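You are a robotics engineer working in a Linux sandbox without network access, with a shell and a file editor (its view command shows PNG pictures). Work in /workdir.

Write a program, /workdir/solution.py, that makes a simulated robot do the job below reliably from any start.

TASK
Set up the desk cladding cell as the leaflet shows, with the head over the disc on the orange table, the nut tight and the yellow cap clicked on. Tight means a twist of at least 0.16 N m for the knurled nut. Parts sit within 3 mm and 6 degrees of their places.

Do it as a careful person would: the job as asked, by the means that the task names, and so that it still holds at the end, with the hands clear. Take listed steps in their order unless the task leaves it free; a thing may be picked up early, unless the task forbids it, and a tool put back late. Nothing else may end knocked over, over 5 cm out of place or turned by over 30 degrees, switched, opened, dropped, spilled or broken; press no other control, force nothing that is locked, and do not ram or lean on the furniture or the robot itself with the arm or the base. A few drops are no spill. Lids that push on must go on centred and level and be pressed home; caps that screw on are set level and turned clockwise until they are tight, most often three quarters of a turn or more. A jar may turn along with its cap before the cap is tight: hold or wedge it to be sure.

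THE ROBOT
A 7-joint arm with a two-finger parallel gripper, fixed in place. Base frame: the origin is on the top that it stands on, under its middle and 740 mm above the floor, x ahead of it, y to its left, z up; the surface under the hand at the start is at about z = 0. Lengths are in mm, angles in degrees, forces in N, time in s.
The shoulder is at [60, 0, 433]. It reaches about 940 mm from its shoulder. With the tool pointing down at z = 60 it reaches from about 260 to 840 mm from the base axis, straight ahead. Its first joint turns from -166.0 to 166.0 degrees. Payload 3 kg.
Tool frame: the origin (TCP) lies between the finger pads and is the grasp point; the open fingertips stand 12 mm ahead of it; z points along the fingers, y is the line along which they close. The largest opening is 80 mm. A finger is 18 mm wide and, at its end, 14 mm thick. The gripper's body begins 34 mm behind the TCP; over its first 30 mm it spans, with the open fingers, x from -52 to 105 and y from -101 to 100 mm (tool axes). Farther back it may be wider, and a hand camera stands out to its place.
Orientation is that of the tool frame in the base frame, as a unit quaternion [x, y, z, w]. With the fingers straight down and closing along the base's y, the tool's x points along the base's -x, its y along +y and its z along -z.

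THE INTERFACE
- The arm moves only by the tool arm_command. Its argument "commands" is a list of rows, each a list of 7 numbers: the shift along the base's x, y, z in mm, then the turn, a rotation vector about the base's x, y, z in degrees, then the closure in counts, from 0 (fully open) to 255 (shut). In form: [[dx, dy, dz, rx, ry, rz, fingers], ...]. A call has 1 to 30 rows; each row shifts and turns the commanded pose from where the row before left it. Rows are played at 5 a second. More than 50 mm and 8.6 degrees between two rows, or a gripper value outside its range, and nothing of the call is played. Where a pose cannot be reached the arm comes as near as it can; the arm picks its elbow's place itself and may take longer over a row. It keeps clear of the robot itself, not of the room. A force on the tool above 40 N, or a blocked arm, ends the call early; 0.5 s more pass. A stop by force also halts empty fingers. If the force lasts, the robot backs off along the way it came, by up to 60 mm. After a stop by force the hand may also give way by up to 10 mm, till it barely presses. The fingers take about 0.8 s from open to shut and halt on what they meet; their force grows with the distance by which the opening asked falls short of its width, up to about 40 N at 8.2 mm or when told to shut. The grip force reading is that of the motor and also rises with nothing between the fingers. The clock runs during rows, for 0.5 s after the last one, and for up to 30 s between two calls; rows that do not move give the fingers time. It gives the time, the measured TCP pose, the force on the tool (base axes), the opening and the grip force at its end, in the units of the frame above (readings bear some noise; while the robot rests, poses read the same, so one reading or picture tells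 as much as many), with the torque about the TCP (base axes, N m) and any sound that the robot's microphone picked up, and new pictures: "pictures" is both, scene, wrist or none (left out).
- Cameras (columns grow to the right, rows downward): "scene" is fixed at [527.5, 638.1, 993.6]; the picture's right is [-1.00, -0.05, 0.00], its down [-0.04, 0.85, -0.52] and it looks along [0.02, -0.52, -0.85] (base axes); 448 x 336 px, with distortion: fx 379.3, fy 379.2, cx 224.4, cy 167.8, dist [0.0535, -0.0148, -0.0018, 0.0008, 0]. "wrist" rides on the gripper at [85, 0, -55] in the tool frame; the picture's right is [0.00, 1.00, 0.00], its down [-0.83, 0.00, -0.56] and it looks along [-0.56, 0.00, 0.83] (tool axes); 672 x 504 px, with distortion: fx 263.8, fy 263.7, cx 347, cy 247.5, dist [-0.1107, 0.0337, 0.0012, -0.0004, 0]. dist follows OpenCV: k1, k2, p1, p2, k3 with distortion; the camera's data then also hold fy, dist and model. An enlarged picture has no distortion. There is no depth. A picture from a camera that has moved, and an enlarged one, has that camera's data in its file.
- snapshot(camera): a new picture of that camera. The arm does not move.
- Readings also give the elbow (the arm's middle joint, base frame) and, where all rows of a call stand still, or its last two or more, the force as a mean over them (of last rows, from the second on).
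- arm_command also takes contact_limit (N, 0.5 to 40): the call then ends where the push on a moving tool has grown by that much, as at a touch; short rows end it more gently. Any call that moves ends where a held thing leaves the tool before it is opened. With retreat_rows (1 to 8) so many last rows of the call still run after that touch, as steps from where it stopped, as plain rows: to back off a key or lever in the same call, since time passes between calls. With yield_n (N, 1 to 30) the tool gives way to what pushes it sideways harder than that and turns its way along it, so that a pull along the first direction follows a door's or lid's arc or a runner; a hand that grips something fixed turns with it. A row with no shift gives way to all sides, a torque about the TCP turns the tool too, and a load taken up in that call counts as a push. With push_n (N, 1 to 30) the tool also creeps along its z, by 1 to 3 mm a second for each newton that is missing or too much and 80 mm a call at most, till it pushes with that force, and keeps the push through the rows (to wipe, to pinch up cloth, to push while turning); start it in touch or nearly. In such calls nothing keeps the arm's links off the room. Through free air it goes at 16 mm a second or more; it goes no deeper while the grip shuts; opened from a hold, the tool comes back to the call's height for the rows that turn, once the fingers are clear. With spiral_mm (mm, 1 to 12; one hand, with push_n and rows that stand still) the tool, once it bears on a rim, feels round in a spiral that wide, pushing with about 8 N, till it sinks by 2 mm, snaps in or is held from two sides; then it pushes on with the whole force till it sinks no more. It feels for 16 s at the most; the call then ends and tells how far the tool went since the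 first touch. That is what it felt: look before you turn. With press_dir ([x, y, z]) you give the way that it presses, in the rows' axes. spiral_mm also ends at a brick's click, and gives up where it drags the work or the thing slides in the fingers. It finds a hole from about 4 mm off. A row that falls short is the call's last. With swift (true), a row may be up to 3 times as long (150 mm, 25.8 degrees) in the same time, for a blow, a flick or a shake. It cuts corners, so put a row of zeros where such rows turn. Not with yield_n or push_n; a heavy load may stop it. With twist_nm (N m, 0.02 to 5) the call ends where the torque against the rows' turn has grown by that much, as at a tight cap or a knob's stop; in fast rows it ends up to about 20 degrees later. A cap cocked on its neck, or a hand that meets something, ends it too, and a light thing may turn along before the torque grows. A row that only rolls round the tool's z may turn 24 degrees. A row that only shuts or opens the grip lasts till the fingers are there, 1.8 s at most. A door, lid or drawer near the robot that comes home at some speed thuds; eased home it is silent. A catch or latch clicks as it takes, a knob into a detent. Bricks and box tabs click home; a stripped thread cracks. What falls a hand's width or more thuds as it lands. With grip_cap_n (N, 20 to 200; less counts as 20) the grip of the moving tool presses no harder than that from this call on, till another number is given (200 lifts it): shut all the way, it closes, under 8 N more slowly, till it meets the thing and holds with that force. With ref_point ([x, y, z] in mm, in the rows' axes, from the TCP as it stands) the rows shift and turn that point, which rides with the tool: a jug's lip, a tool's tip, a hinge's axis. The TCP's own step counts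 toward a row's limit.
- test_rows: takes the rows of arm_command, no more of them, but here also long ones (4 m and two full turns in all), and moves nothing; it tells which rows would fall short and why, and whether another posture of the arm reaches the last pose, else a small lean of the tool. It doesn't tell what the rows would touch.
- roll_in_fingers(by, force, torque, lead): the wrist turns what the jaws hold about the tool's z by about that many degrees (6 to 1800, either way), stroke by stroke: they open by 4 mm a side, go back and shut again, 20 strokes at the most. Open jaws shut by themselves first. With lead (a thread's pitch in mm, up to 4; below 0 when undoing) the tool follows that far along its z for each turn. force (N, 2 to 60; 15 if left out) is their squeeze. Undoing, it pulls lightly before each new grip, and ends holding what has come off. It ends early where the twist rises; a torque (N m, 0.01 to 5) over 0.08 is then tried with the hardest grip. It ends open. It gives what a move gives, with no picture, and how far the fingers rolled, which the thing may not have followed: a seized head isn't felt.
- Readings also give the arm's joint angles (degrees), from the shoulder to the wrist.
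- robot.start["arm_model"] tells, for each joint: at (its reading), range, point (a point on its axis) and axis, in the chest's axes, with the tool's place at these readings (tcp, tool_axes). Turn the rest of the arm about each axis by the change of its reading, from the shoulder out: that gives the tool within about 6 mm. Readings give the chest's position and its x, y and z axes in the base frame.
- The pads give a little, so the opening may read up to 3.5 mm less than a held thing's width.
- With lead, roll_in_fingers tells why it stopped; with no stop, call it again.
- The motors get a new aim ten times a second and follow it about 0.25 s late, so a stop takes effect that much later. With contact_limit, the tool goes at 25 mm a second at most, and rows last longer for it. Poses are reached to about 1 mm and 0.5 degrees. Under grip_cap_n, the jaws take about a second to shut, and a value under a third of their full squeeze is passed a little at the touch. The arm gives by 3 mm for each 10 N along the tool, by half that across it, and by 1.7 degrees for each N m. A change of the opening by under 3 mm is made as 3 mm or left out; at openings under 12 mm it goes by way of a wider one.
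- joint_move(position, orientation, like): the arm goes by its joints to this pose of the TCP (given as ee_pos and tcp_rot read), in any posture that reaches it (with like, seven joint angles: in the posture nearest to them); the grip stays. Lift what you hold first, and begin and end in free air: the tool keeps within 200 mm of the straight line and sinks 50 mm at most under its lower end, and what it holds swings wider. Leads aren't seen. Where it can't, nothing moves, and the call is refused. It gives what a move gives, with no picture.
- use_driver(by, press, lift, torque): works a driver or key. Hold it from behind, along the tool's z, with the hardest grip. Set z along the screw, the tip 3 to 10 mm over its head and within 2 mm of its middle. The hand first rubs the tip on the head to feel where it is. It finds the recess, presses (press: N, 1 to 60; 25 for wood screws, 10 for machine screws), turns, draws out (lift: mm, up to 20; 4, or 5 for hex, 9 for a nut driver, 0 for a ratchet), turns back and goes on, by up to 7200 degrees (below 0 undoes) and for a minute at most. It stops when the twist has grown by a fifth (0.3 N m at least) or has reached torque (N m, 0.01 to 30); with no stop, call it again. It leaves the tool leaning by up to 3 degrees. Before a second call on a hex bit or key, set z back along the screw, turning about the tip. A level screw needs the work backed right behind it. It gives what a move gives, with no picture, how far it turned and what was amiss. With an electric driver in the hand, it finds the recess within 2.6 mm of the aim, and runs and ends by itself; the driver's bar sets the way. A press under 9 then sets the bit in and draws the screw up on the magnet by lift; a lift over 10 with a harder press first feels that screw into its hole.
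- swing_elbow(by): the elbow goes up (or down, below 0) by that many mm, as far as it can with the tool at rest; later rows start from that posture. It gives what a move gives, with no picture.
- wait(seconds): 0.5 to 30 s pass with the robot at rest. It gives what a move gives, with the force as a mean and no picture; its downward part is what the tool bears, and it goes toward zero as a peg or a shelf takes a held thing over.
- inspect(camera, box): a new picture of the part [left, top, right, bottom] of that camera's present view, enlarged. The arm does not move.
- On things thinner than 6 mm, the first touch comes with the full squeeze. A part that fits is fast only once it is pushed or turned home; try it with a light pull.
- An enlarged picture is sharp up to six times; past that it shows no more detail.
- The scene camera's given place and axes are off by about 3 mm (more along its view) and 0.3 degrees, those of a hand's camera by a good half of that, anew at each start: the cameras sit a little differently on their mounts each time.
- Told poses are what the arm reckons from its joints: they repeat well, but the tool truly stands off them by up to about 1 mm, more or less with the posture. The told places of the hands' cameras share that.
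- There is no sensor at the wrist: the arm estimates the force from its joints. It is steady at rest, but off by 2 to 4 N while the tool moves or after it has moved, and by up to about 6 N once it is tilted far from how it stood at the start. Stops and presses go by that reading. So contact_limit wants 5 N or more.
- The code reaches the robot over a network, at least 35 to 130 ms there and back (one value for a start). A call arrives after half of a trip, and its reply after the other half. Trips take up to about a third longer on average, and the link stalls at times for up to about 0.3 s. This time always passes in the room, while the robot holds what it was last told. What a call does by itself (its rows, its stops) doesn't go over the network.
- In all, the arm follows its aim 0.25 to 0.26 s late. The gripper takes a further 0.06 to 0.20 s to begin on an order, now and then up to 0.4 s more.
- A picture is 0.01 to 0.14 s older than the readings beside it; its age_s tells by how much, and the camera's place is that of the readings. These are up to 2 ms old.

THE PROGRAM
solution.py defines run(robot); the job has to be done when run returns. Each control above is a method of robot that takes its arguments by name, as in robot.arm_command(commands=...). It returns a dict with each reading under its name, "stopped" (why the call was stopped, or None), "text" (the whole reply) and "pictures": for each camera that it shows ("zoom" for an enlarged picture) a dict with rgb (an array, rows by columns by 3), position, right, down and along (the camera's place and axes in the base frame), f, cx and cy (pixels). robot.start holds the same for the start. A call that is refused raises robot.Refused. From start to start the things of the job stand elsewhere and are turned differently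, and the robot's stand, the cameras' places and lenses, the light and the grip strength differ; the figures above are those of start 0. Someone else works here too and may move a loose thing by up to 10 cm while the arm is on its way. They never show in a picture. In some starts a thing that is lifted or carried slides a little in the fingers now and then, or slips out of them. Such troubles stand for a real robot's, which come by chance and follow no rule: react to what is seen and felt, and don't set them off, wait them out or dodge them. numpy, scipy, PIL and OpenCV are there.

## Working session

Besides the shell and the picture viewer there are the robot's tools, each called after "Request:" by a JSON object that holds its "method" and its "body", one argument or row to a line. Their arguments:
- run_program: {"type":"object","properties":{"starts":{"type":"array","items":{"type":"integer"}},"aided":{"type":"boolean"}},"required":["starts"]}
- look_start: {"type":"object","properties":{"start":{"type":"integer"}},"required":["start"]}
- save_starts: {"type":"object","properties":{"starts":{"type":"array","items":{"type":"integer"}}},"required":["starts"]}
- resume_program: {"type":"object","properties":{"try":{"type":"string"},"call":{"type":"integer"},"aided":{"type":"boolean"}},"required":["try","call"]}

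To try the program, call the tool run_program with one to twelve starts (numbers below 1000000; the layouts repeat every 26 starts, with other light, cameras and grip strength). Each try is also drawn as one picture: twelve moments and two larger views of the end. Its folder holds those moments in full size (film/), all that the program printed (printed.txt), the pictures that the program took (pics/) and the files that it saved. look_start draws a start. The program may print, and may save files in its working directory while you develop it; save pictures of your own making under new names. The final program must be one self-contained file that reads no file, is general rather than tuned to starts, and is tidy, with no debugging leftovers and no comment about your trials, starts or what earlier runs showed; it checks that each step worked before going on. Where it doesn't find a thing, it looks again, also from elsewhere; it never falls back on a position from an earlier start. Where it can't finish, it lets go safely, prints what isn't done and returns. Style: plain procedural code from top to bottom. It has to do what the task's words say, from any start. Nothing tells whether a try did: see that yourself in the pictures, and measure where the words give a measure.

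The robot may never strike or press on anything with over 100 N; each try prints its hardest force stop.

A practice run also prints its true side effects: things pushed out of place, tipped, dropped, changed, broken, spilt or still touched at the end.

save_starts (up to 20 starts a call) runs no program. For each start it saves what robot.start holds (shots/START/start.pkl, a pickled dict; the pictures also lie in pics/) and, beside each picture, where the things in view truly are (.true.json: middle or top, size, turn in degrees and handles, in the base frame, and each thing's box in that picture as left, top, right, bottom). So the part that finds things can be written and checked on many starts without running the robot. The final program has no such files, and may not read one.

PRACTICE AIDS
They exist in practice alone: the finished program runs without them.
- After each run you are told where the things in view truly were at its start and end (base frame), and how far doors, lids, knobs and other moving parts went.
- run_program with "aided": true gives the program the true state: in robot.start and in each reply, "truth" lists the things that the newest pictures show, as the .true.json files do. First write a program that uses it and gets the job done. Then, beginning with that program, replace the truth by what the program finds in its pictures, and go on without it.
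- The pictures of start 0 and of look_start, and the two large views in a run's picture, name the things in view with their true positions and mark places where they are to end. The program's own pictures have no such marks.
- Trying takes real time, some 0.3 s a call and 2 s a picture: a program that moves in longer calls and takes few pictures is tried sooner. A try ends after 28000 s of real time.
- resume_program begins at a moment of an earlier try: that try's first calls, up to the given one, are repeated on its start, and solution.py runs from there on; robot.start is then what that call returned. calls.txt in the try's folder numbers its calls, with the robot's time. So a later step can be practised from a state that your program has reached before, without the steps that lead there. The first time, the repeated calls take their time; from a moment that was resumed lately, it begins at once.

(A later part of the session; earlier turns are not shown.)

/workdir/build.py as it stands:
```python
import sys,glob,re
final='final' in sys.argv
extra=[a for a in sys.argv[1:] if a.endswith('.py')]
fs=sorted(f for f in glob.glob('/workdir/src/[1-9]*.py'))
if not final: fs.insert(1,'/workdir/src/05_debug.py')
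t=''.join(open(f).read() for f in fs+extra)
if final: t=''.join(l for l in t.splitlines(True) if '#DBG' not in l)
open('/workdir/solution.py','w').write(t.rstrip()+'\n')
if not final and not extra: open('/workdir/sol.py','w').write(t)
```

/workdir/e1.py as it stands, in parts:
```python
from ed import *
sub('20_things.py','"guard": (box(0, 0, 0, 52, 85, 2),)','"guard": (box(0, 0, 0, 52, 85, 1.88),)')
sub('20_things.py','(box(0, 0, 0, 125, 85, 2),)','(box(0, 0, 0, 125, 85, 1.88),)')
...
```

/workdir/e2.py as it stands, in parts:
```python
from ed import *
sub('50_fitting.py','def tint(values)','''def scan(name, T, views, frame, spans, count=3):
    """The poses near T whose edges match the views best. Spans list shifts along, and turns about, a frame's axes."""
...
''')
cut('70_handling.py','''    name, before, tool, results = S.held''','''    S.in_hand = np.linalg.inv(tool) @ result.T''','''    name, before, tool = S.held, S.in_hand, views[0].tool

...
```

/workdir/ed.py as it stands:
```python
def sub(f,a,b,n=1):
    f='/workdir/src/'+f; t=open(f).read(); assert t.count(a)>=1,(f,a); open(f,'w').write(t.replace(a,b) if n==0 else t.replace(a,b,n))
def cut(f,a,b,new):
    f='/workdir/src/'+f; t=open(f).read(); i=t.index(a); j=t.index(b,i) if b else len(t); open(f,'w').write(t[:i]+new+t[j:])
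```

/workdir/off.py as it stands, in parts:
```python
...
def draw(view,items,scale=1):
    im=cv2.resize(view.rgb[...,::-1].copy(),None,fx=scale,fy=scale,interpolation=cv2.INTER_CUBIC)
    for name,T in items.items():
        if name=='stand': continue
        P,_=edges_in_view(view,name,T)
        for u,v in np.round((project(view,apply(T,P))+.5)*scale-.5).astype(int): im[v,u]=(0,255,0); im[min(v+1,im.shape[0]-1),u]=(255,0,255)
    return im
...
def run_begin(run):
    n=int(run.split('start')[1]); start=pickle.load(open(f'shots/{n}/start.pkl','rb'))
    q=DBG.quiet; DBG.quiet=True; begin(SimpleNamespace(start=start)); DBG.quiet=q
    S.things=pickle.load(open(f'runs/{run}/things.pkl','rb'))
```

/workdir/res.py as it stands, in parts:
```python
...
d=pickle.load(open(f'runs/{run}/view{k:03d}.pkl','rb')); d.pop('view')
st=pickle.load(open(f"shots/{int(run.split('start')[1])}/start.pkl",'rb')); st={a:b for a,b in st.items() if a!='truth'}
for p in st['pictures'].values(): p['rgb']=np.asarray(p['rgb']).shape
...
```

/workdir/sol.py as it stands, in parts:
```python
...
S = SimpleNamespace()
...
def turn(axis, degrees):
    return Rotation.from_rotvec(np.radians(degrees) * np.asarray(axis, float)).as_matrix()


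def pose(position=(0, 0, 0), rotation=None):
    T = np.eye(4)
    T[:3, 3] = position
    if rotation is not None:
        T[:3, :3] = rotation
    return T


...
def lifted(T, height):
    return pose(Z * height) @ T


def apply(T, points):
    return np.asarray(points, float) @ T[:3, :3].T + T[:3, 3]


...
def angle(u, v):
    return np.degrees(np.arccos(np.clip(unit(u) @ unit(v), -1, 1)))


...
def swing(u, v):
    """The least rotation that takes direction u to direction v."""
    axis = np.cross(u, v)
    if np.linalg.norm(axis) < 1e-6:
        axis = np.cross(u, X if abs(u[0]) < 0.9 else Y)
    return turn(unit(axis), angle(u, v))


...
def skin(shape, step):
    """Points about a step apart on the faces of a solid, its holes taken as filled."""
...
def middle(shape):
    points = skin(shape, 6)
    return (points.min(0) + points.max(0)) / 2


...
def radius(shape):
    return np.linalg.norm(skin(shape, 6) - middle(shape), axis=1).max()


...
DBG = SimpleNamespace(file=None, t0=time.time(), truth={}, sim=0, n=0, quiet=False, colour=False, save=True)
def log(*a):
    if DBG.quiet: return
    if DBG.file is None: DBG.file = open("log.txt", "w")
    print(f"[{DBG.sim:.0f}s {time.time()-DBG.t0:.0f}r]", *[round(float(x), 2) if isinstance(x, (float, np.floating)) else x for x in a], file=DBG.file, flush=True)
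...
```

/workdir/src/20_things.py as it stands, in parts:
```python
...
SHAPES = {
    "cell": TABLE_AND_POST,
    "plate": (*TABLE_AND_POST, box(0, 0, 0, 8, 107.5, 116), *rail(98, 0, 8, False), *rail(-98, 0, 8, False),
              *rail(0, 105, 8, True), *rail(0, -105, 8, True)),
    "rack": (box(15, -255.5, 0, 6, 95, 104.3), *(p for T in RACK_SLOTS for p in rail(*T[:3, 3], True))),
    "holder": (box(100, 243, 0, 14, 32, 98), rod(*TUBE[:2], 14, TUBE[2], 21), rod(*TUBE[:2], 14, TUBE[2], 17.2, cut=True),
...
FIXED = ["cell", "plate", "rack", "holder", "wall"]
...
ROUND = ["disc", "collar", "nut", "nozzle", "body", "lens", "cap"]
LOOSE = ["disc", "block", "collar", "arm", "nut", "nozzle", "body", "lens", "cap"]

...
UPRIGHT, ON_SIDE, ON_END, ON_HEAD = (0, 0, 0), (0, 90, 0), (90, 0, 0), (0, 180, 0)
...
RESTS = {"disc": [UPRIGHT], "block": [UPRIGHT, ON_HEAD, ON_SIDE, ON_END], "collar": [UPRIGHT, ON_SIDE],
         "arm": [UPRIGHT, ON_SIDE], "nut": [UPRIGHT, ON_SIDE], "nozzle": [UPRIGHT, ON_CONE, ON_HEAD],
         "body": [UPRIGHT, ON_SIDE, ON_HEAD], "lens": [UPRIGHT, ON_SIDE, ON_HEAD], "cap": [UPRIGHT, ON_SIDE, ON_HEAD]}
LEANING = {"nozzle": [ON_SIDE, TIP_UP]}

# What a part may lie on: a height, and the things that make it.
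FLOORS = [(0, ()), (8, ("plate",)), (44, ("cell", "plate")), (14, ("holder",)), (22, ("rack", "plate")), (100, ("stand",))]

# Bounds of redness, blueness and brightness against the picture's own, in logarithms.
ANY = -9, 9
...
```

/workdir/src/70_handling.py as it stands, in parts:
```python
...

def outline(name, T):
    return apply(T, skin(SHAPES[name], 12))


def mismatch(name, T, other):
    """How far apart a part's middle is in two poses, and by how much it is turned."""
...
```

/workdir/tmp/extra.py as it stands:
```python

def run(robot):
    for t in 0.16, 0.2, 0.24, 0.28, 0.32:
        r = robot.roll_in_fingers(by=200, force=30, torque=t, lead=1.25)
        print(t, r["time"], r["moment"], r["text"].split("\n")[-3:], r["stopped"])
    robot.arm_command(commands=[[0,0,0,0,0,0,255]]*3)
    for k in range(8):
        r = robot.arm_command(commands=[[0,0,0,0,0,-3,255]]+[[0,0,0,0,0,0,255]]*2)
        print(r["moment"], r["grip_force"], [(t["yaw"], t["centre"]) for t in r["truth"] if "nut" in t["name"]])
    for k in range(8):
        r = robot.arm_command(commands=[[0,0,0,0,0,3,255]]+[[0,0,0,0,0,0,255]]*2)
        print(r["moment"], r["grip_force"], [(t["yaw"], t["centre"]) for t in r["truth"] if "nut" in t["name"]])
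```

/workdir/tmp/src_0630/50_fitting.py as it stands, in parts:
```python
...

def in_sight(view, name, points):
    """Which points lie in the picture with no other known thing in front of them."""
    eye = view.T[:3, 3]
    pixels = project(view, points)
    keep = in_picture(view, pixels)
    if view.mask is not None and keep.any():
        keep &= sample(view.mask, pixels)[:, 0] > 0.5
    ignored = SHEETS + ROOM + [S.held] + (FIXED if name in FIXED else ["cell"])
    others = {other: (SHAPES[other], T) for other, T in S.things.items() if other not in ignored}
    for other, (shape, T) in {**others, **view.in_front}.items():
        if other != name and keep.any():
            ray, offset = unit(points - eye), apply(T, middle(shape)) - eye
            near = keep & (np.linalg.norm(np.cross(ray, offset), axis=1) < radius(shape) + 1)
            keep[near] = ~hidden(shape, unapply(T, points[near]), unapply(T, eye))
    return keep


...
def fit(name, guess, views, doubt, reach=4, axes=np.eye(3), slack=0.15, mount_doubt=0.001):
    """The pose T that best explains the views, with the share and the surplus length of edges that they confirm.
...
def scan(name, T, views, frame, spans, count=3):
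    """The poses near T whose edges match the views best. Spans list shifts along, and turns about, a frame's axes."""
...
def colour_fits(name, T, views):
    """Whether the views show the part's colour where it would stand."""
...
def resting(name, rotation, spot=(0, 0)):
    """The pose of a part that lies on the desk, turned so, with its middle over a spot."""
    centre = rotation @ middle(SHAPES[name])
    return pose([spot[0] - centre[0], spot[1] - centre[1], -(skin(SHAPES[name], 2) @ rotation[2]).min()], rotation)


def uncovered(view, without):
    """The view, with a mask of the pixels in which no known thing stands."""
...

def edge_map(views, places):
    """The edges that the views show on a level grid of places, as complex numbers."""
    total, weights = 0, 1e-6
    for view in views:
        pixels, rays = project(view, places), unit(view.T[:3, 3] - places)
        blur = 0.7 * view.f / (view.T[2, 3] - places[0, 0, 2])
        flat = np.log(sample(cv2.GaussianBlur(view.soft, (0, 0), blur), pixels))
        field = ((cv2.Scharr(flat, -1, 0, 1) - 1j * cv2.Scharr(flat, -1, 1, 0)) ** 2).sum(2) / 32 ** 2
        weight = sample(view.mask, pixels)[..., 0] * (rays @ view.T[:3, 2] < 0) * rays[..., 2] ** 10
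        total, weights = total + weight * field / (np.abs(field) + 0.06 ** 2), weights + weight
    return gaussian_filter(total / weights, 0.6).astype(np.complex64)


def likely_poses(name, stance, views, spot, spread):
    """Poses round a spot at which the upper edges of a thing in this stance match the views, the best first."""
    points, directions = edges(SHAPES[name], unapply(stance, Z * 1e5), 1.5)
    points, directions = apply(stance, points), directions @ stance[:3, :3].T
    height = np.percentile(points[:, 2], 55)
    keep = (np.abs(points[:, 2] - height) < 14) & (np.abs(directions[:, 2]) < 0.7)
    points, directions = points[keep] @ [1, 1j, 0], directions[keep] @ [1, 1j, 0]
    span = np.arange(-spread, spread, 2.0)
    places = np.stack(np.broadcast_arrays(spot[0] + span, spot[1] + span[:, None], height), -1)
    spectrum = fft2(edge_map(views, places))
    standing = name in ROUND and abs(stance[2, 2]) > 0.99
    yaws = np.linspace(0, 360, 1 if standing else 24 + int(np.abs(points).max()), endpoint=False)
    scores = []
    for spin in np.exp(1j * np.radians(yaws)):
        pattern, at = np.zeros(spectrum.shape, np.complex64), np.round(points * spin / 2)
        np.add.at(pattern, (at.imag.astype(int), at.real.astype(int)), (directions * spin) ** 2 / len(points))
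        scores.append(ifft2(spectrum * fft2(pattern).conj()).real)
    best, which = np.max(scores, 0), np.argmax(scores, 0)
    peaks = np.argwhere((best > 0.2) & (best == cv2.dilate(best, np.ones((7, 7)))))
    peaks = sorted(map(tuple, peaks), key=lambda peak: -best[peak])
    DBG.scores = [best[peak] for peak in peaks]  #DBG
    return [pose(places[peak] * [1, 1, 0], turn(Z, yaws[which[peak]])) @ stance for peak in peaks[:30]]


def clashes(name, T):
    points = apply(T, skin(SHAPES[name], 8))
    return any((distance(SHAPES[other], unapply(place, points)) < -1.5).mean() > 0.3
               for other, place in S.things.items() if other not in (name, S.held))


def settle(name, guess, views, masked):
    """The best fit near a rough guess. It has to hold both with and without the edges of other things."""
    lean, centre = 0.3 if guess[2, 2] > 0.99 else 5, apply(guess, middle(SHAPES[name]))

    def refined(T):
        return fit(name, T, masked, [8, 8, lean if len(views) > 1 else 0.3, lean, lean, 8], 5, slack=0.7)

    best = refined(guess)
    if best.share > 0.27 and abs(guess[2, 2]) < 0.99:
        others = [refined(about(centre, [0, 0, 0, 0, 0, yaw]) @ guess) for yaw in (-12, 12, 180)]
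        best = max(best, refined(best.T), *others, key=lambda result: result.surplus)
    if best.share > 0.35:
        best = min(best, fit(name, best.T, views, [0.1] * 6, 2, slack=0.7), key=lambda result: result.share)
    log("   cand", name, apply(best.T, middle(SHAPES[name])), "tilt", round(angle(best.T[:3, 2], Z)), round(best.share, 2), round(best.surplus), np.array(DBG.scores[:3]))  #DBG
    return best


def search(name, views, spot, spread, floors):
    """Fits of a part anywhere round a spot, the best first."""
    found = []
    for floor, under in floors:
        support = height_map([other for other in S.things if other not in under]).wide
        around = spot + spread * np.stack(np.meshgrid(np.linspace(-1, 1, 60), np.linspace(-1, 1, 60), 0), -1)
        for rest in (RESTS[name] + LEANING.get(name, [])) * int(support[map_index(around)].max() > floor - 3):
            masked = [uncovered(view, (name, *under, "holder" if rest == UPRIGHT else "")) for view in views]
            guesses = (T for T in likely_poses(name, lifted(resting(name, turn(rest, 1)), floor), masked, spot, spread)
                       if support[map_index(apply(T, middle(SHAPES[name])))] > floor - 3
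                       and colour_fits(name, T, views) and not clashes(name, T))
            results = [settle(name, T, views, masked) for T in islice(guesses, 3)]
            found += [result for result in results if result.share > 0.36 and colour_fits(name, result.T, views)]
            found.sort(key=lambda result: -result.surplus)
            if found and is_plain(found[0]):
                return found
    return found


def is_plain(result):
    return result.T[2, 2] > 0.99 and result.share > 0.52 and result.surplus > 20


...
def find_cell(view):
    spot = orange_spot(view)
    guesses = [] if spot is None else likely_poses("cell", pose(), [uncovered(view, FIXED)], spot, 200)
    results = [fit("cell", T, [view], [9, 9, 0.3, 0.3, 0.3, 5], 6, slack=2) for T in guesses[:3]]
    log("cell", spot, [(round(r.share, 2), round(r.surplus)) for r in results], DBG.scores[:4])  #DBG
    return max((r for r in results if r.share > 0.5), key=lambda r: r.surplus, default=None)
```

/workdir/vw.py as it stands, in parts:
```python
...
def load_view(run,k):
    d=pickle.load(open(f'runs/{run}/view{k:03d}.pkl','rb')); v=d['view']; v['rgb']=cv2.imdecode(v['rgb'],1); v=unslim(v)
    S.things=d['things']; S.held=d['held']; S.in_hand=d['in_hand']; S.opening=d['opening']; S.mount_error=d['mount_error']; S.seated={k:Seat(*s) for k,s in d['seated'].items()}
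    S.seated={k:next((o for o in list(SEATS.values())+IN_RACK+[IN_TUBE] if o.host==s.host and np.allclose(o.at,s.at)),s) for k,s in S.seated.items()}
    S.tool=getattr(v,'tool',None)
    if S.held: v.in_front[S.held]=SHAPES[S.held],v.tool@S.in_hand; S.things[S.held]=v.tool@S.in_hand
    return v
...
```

View /workdir/tmp/m.png

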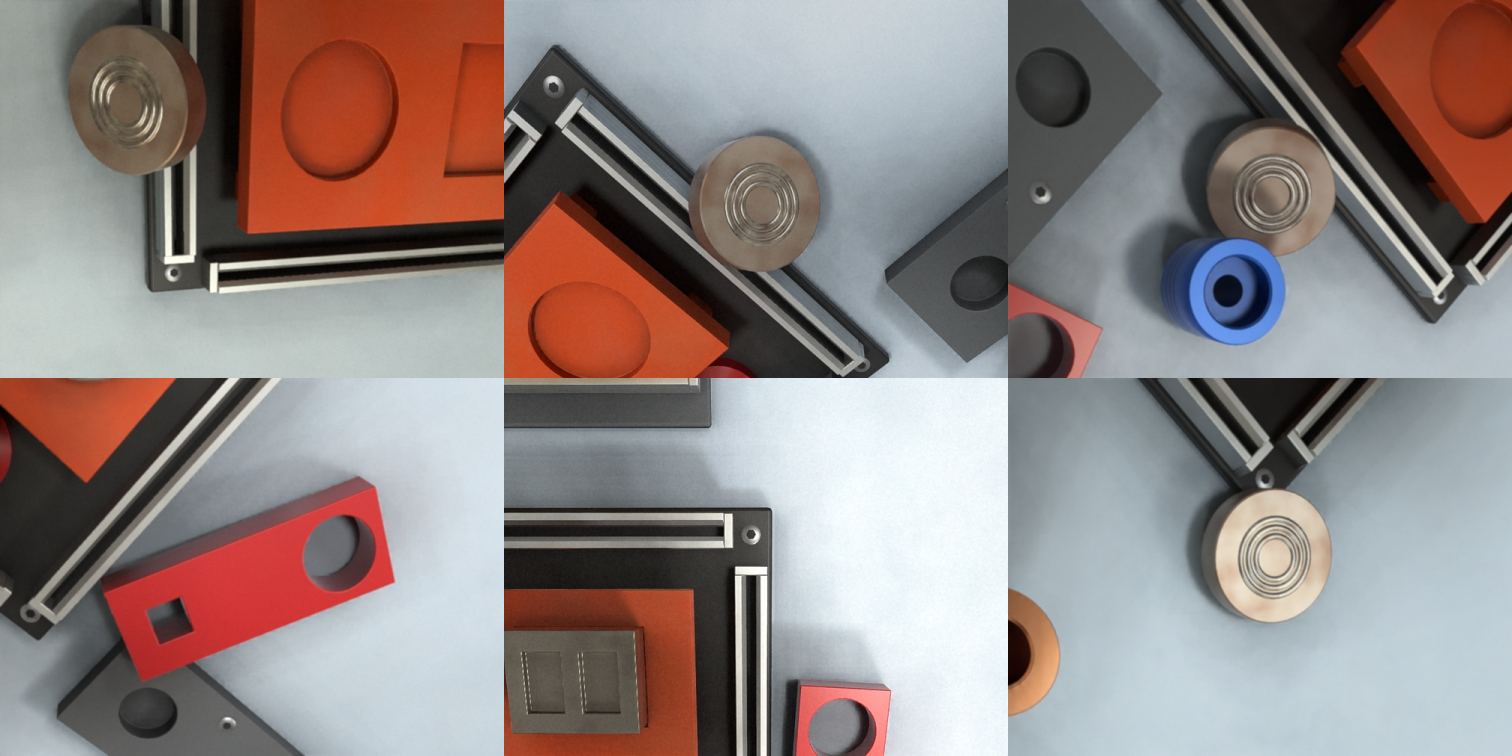

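```bash
cd /workdir && python3 - <<'E'
from ed import *
F='50_fitting.py'
sub(F,'''    """Poses round a spot at which the upper edges of a thing in this stance match the views, the best first."""''',
'''    """Scores and poses round a spot at which the upper edges of a thing in this stance match the views, the best first."""''')
sub(F,'''    span = np.arange(-spread, spread, 2.0)
    places = np.stack(np.broadcast_arrays(spot[0] + span, spot[1] + span[:, None], height), -1)
    spectrum = fft2(edge_map(views, places))
''','''    places = level_grid(spot, spread, height)
    spectrum = fft2(edge_map(views, places))
''')
sub(F,'''def edge_map(views, places):''','''def level_grid(spot, spread, height):
    span = np.arange(-spread, spread, 2.0)
    return np.stack(np.broadcast_arrays(spot[0] + span, spot[1] + span[:, None], height), -1)


def peaks(scores, least, apart):
    """The indices of the local maxima of a grid of scores, the highest first."""
    tops = np.argwhere((scores > least) & (scores == cv2.dilate(scores, np.ones((apart, apart)))))
    return sorted(map(tuple, tops), key=lambda top: -scores[top])


def edge_map(views, places):''')
cut(F,'''    peaks = np.argwhere((best > 0.2)''','''def clashes''','''    return [(best[top] * len(points) ** 0.3, pose(places[top] * [1, 1, 0], turn(Z, yaws[which[top]])) @ stance)
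            for top in peaks(best, 0.2, 7)[:30]]


def novelties(views, earlier, spot, spread):
    """Places at which the views show edges that earlier views from the same poses did not, the plainest first."""
    places, gain = level_grid(spot, spread, 20), 0
    for view, old in zip(views, earlier):
        view = uncovered(view, FIXED)
        now, then = (edge_map([SimpleNamespace(**{**vars(one), "mask": view.mask})], places) for one in (view, old))
        gain = np.maximum(gain, gaussian_filter(np.maximum(np.minimum(np.abs(now - then), np.abs(now)) - 0.25, 0), 6))
    DBG.gain = gain  #DBG
    log("novelties", [(places[top][:2].round(), round(float(gain[top]), 3)) for top in peaks(gain, 0.01, 25)[:6]])  #DBG
    return [places[top] for top in peaks(gain, 0.01, 25)]


''')
sub(F,''', round(best.surplus), np.array(DBG.scores[:3]))  #DBG''',''', round(best.surplus))  #DBG''')
cut(F,'''def search(name''','''def is_plain''','''def search(name, views, spot, spread):
    """Fits of a part that rests on the desk anywhere round a spot, the best first."""
    found = []
    for rest in RESTS[name] + LEANING.get(name, []):
        masked = [uncovered(view, (name, "holder" if rest == UPRIGHT else "")) for view in views]
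        guesses = (T for _, T in likely_poses(name, resting(name, turn(rest, 1)), masked, spot, spread)
                   if colour_fits(name, T, views) and not clashes(name, T))
        results = [settle(name, T, views, masked) for T in islice(guesses, 3)]
        found += [result for result in results if result.share > 0.36 and colour_fits(name, result.T, views)]
        found.sort(key=lambda result: -result.surplus)
        if found and is_plain(found[0]):
            break
    return found


def tilts(name):
    """Rotations that bring each side of a part to the top, about 20 degrees apart."""
    for polar in range(0, 181, 15 if name in ROUND else 18):
        count = 1 if name in ROUND else max(1, 4 * round(4 * np.sin(np.radians(polar))))
        for azimuth in np.arange(count) * 360 / count:
            yield turn(Y, polar) @ turn(Z, azimuth)


def search_askew(name, views, spot):
    """Fits of a part that lies near a spot at any tilt and on anything, the best first. The first view is from above."""
    shape, above, found = SHAPES[name], [uncovered(views[0], FIXED)], []
    guesses = [guess for rotation in tilts(name)
               for guess in likely_poses(name, lifted(resting(name, rotation), 10), above, spot, 40 + round(radius(shape)))[:3]]
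    guesses = (T for _, T in sorted(guesses, key=lambda guess: -guess[0]) if colour_fits(name, T, views[:1]))
    for guess in islice(guesses, 14):
        centre, near = apply(guess, middle(shape)), (-1.5, 0, 1.5)
        along_ray = pose(centre, swing(Z, views[0].T[:3, 3] - centre))
        (T,) = scan(name, guess, views, along_ray, [near, near, np.arange(-21, 130, 3), (-8, 0, 8), (-8, 0, 8), 0], 1)
        for reach in 5, 3:
            result = fit(name, T, views, [6, 6, 6, 12, 12, 12], reach, slack=0.4)
            T = result.T
        log("   cand", name, apply(T, middle(shape)), "tilt", round(angle(guess[:3, 2], Z)), round(angle(T[:3, 2], Z)), round(result.share, 2), round(result.surplus))  #DBG
        if outline(name, T)[:, 2].min() > -4 and colour_fits(name, T, views) and not clashes(name, T):
            found.append(result)
    return sorted(found, key=lambda result: -result.surplus)


''')
sub(F,'''    results = [fit("cell", T, [view], [9, 9, 0.3, 0.3, 0.3, 5], 6, slack=2) for T in guesses[:3]]
    log("cell", spot, [(round(r.share, 2), round(r.surplus)) for r in results], DBG.scores[:4])  #DBG''','''    results = [fit("cell", T, [view], [9, 9, 0.3, 0.3, 0.3, 5], 6, slack=2) for _, T in guesses[:3]]
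    log("cell", spot, [(round(r.share, 2), round(r.surplus)) for r in results])  #DBG''')
sub('70_handling.py','''def outline(name, T):
    return apply(T, skin(SHAPES[name], 12))


''','')
sub(F,'''def in_sight(view''','''def outline(name, T):
    return apply(T, skin(SHAPES[name], 12))


def in_sight(view''')
sub('20_things.py','''# What a part may lie on: a height, and the things that make it.
FLOORS = [(0, ()), (8, ("plate",)), (44, ("cell", "plate")), (14, ("holder",)), (22, ("rack", "plate")), (100, ("stand",))]

''','')
E
python3 build.py; sed -n 40,70p off.py; cat > t34.py <<'E'
# usage: t34.py run:k1,k2[,k3]:name[:x,y] ... : general search on saved close views
from vw import *
ims=[]
for a in sys.argv[1:]:
    if a=='-v': continue
    run,ks,name,*xy=a.split(':'); run_begin(run); views=[load_view(run,int(k)) for k in ks.split(',')]
    S.things.pop(name,None); v=views[0]; ray=v.T[:3,:3]@[*((np.array(v.rgb.shape[1::-1])/2-v.centre)/v.f),1]; spot=v.T[:3,3]+ray*(15-v.T[2,3])/ray[2]
    DBG.quiet='-v' not in sys.argv; t=time.time(); r=search_askew(name,views,spot)
    print(a,round(time.time()-t),'s',[(apply(x.T,middle(SHAPES[name])).round(1).tolist(),round(angle(x.T[:3,2],Z)),round(float(x.share),2),round(x.surplus)) for x in r[:3]])
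    ims.append(cv2.resize(draw(views[0],{name:r[0].T} if r else {}),(448,336),interpolation=cv2.INTER_AREA))
ims+=[ims[0]*0]*(-len(ims)%3)
cv2.imwrite('tmp/m.png',np.vstack([np.hstack(ims[i:i+3]) for i in range(0,len(ims),3)]))
E
for s in 26 28 33 37 35; do grep "truth.*\(disc\|arm\)" runs/023_start$s/log.txt | tail -1 | cut -c1-100; done
```

```text
def run_view(run,k,opening=80):
    f=glob.glob(f'runs/{run}/pics/{k:03d}_*.json')[0]; j=json.load(open(f)); j['rgb']=cv2.imread(f[:-4]+'png')[...,::-1]
    S.opening=opening; return make_view(j,'scene' not in f)
def run_begin(run):
    n=int(run.split('start')[1]); start=pickle.load(open(f'shots/{n}/start.pkl','rb'))
    q=DBG.quiet; DBG.quiet=True; begin(SimpleNamespace(start=start)); DBG.quiet=q
    S.things=pickle.load(open(f'runs/{run}/things.pkl','rb'))
[76s 112r]       truth workpiece disc [540.0, 130.0, 25.0] yaw 125.0 tilt 45
[61s 100r]       truth workpiece disc [379.0, -190.0, 14.0] yaw 55.0 tilt 11
[60s 96r]       truth workpiece disc [419.0, 304.0, 22.0] yaw -148.0 tilt 34
[79s 123r]       truth workpiece disc [501.0, 50.0, 20.0] yaw 166.0 tilt 27
[344s 405r]       truth head arm [276.0, 463.0, 19.0] yaw 63.0 tilt 173
```

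```bash
cd /workdir && sed -i "s|n=int(run.split('start')\[1\]); start|n=int(run.split('start')[1])%26; start|" off.py && sed -i "s|int(run.split('start')\[1\])}|int(run.split('start')[1])%26}|" res.py && python3 t34.py 023_start26:31,32:disc 023_start28:25,26:disc 023_start33:25,26:disc 023_start37:31,32:disc 023_start35:75,76:arm 023_start29:54,55:collar 023_start45:35,36:block 023_start26:27,28:disc 023_start35:37,38:nut
```

```text
023_start26:31,32:disc 6 s [([541.8, 127.5, 58.1], 115, 0.4, -21), ([520.8, 158.7, 166.6], 64, 0.32, -29), ([520.8, 158.7, 166.7], 116, 0.32, -29)]
023_start28:25,26:disc 6 s [([379.0, -189.9, 10.5], 11, 0.69, 93), ([379.0, -189.9, 10.5], 11, 0.69, 92), ([379.0, -189.9, 10.4], 169, 0.68, 91)]
023_start33:25,26:disc 4 s [([419.1, 303.9, 22.9], 147, 0.73, 118), ([419.1, 303.9, 22.9], 33, 0.72, 115), ([419.2, 304.9, 22.7], 173, 0.4, -22)]
023_start37:31,32:disc 5 s [([501.1, 49.9, 19.8], 153, 0.65, 81), ([501.1, 49.9, 19.8], 27, 0.64, 73), ([504.3, 53.2, 24.0], 12, 0.43, -8)]Traceback (most recent call last):
  File "/workdir/t34.py", line 8, in <module>
    DBG.quiet='-v' not in sys.argv; t=time.time(); r=search_askew(name,views,spot)
                                                     ~~~~~~~~~~~~^^^^^^^^^^^^^^^^^
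  File "/workdir/sol.py", line 1026, in search_askew
    for guess in likely_poses(name, lifted(resting(name, rotation), 10), above, spot, 40 + round(radius(shape)))[:3]]
                 ~~~~~~~~~~~~^^^^^^^^^^^^^^^^^^^^^^^^^^^^^^^^^^^^^^^^^^^^^^^^^^^^^^^^^^^^^^^^^^^^^^^^^^^^^^^^^^^
  File "/workdir/sol.py", line 953, in likely_poses
    yaws = np.linspace(0, 360, 1 if standing else 24 + int(np.abs(points).max()), endpoint=False)
                                                           ~~~~~~~~~~~~~~~~~~^^
    return umr_maximum(a, axis, None, out, keepdims, initial, where)
ValueError: zero-size array to reduction operation maximum which has no identity
```

View /workdir/tmp/m.png

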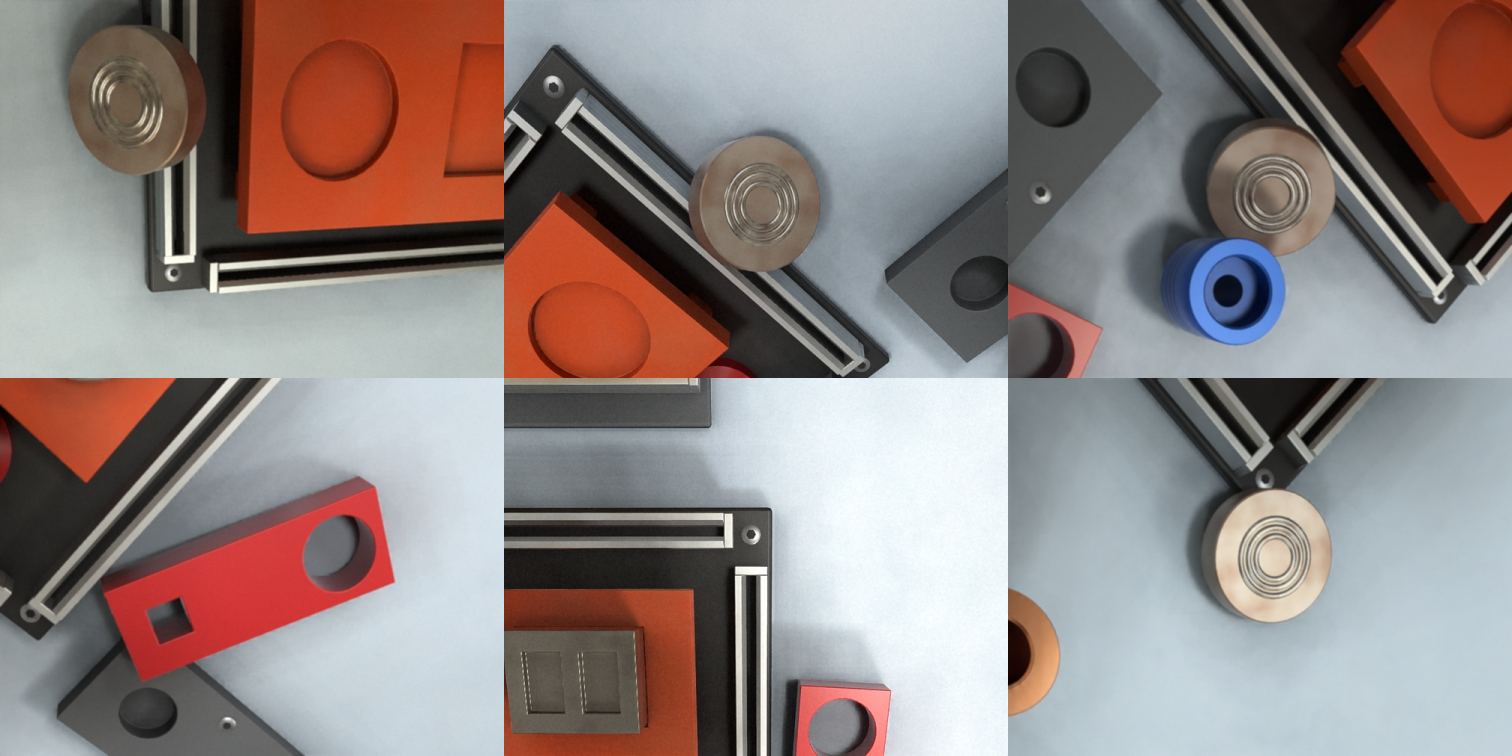

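```bash
cd /workdir && python3 - <<'E'
from ed import *
F='50_fitting.py'
sub(F,'''    height = np.percentile(points[:, 2], 55)
    keep = (np.abs(points[:, 2] - height) < 14) & (np.abs(directions[:, 2]) < 0.7)
''','''    level = np.abs(directions[:, 2]) < 0.75
    height = np.percentile(points[level, 2], 55, method="nearest")
    keep = level & (np.abs(points[:, 2] - height) < 14)
''')
sub(F,'''    for polar in range(0, 181, 15 if name in ROUND else 18):''','''    for polar in range(0, 91 if name in REVERSIBLE else 181, 15 if name in ROUND else 18):''')
sub('20_things.py','''LOOSE = [''','''REVERSIBLE = ["disc", "collar", "arm", "nut"]
LOOSE = [''')
E
python3 build.py; python3 t34.py 023_start26:31,32:disc -v | cut -c1-150;  python3 t34.py 023_start35:75,76:arm 023_start29:54,55:collar 023_start45:35,36:block 023_start26:27,28:disc 023_start35:37,38:nut 023_start26:31,32:disc
```

```text
[0s 1r]    cand disc [523.05  93.64  19.56] tilt 75 80 0.33 -32
[0s 1r]    cand disc [494.08 123.63  69.17] tilt 75 69 0.29 -69
[0s 1r]    cand disc [539.76 130.06  27.56] tilt 15 11 0.32 -53
[0s 2r]    cand disc [587.4  133.4  131.97] tilt 90 82 0.16 -108
[0s 2r]    cand disc [540.61 130.08  28.79] tilt 0 10 0.3 -61
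[0s 3r]    cand disc [515.5  184.65  80.12] tilt 90 82 0.17 -87
[0s 3r]    cand disc [577.89  89.36  30.4 ] tilt 60 55 0.25 -63
[0s 3r]    cand disc [552.66 162.04 166.01] tilt 90 83 0.15 -109
[0s 4r]    cand disc [556.65  74.11  21.66] tilt 60 62 0.37 -26
[0s 4r]    cand disc [541.47 130.66  26.91] tilt 30 24 0.33 -50
[0s 5r]    cand disc [540.51 129.76  26.11] tilt 45 35 0.34 -45
[0s 5r]    cand disc [595.19  78.21  91.08] tilt 15 19 0.27 -38
[0s 6r]    cand disc [533.37  73.87  45.05] tilt 30 21 0.25 -85
[0s 6r]    cand disc [524.98 162.43 167.85] tilt 45 42 0.33 -26
023_start26:31,32:disc 6 s [([525.0, 162.4, 167.8], 42, 0.33, -26), ([595.2, 78.2, 91.1], 19, 0.27, -38), ([540.5, 129.8, 26.1], 35, 0.34, -45)]
023_start35:75,76:arm 13 s [([276.7, 463.2, 17.5], 7, 0.66, 127), ([276.7, 463.2, 17.5], 7, 0.66, 126), ([276.7, 463.2, 17.5], 7, 0.66, 125)]
023_start29:54,55:collar 2 s [([514.5, -184.4, 36.7], 59, 0.29, -45), ([503.2, -147.5, 108.4], 27, 0.26, -59)]
023_start45:35,36:block 10 s [([329.7, 281.9, 148.5], 82, 0.7, 97), ([286.2, 297.2, 12.9], 5, 0.56, 96), ([287.5, 297.5, 15.8], 6, 0.56, 95)]
023_start26:27,28:disc 6 s [([539.7, 129.5, 23.2], 45, 0.65, 82), ([540.6, 129.3, 26.4], 10, 0.4, -20), ([539.9, 129.4, 24.3], 12, 0.39, -22)]
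023_start35:37,38:nut 5 s [([217.5, 528.7, 19.0], 86, 0.61, 64), ([217.4, 528.9, 18.0], 92, 0.53, 29), ([198.0, 540.4, 30.8], 34, 0.28, -66)]
023_start26:31,32:disc 6 s [([525.0, 162.4, 167.8], 42, 0.33, -26), ([595.2, 78.2, 91.1], 19, 0.27, -38), ([540.5, 129.8, 26.1], 35, 0.34, -45)]
```

View /workdir/tmp/m.png

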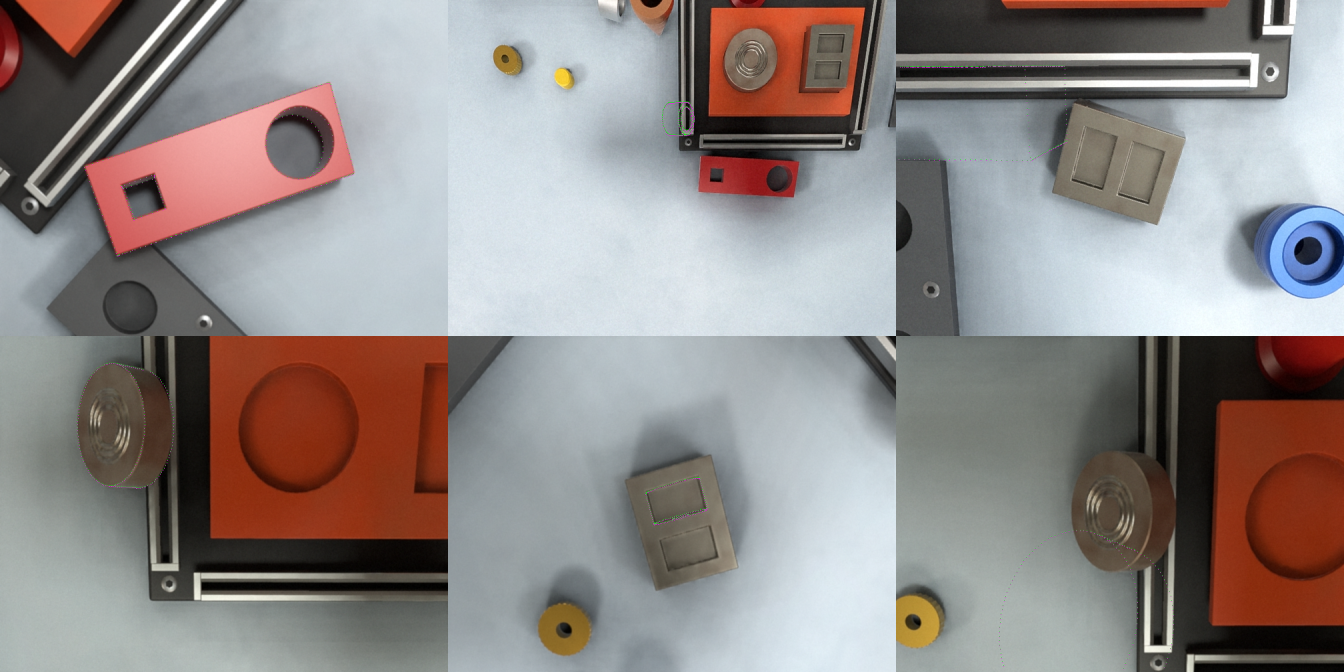

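```bash
cd /workdir && ls && wc -l src/*
```

```text
build.py
build.sh
cellpar.pkl
cellpar2.pkl
dimfit.py
e1.py
e2.py
e3.py
e4.py
e5.py
ed.py
fake.py
fit2.py
fitcell.py
flt.py
geo.py
kin.py
lg.py
mkthings.py
mont.py
off.py
pics
res.py
runs
shots
sol.py
solution.py
src
st.py
start0
t1.py
t10.py
t11.py
t12.py
t13.py
t14.py
t15.py
t16.py
t17.py
t18.py
t19.py
t2.py
t20.py
t21.py
t22.py
t23.py
t24.py
t25.py
t26.py
t27.py
t28.py
t29.py
t3.py
t30.py
t31.py
t32.py
t33.py
t34.py
t4.py
t5.py
t6.py
t7.py
t8.py
t9.py
tmp
tri.py
vw.py
vw2.py
xlib.py
   48 src/05_debug.py
  202 src/10_geometry.py
  114 src/20_things.py
  275 src/30_arm.py
  101 src/40_pictures.py
  343 src/50_fitting.py
  182 src/60_planning.py
  292 src/70_handling.py
  192 src/80_job.py
 1749 total
```

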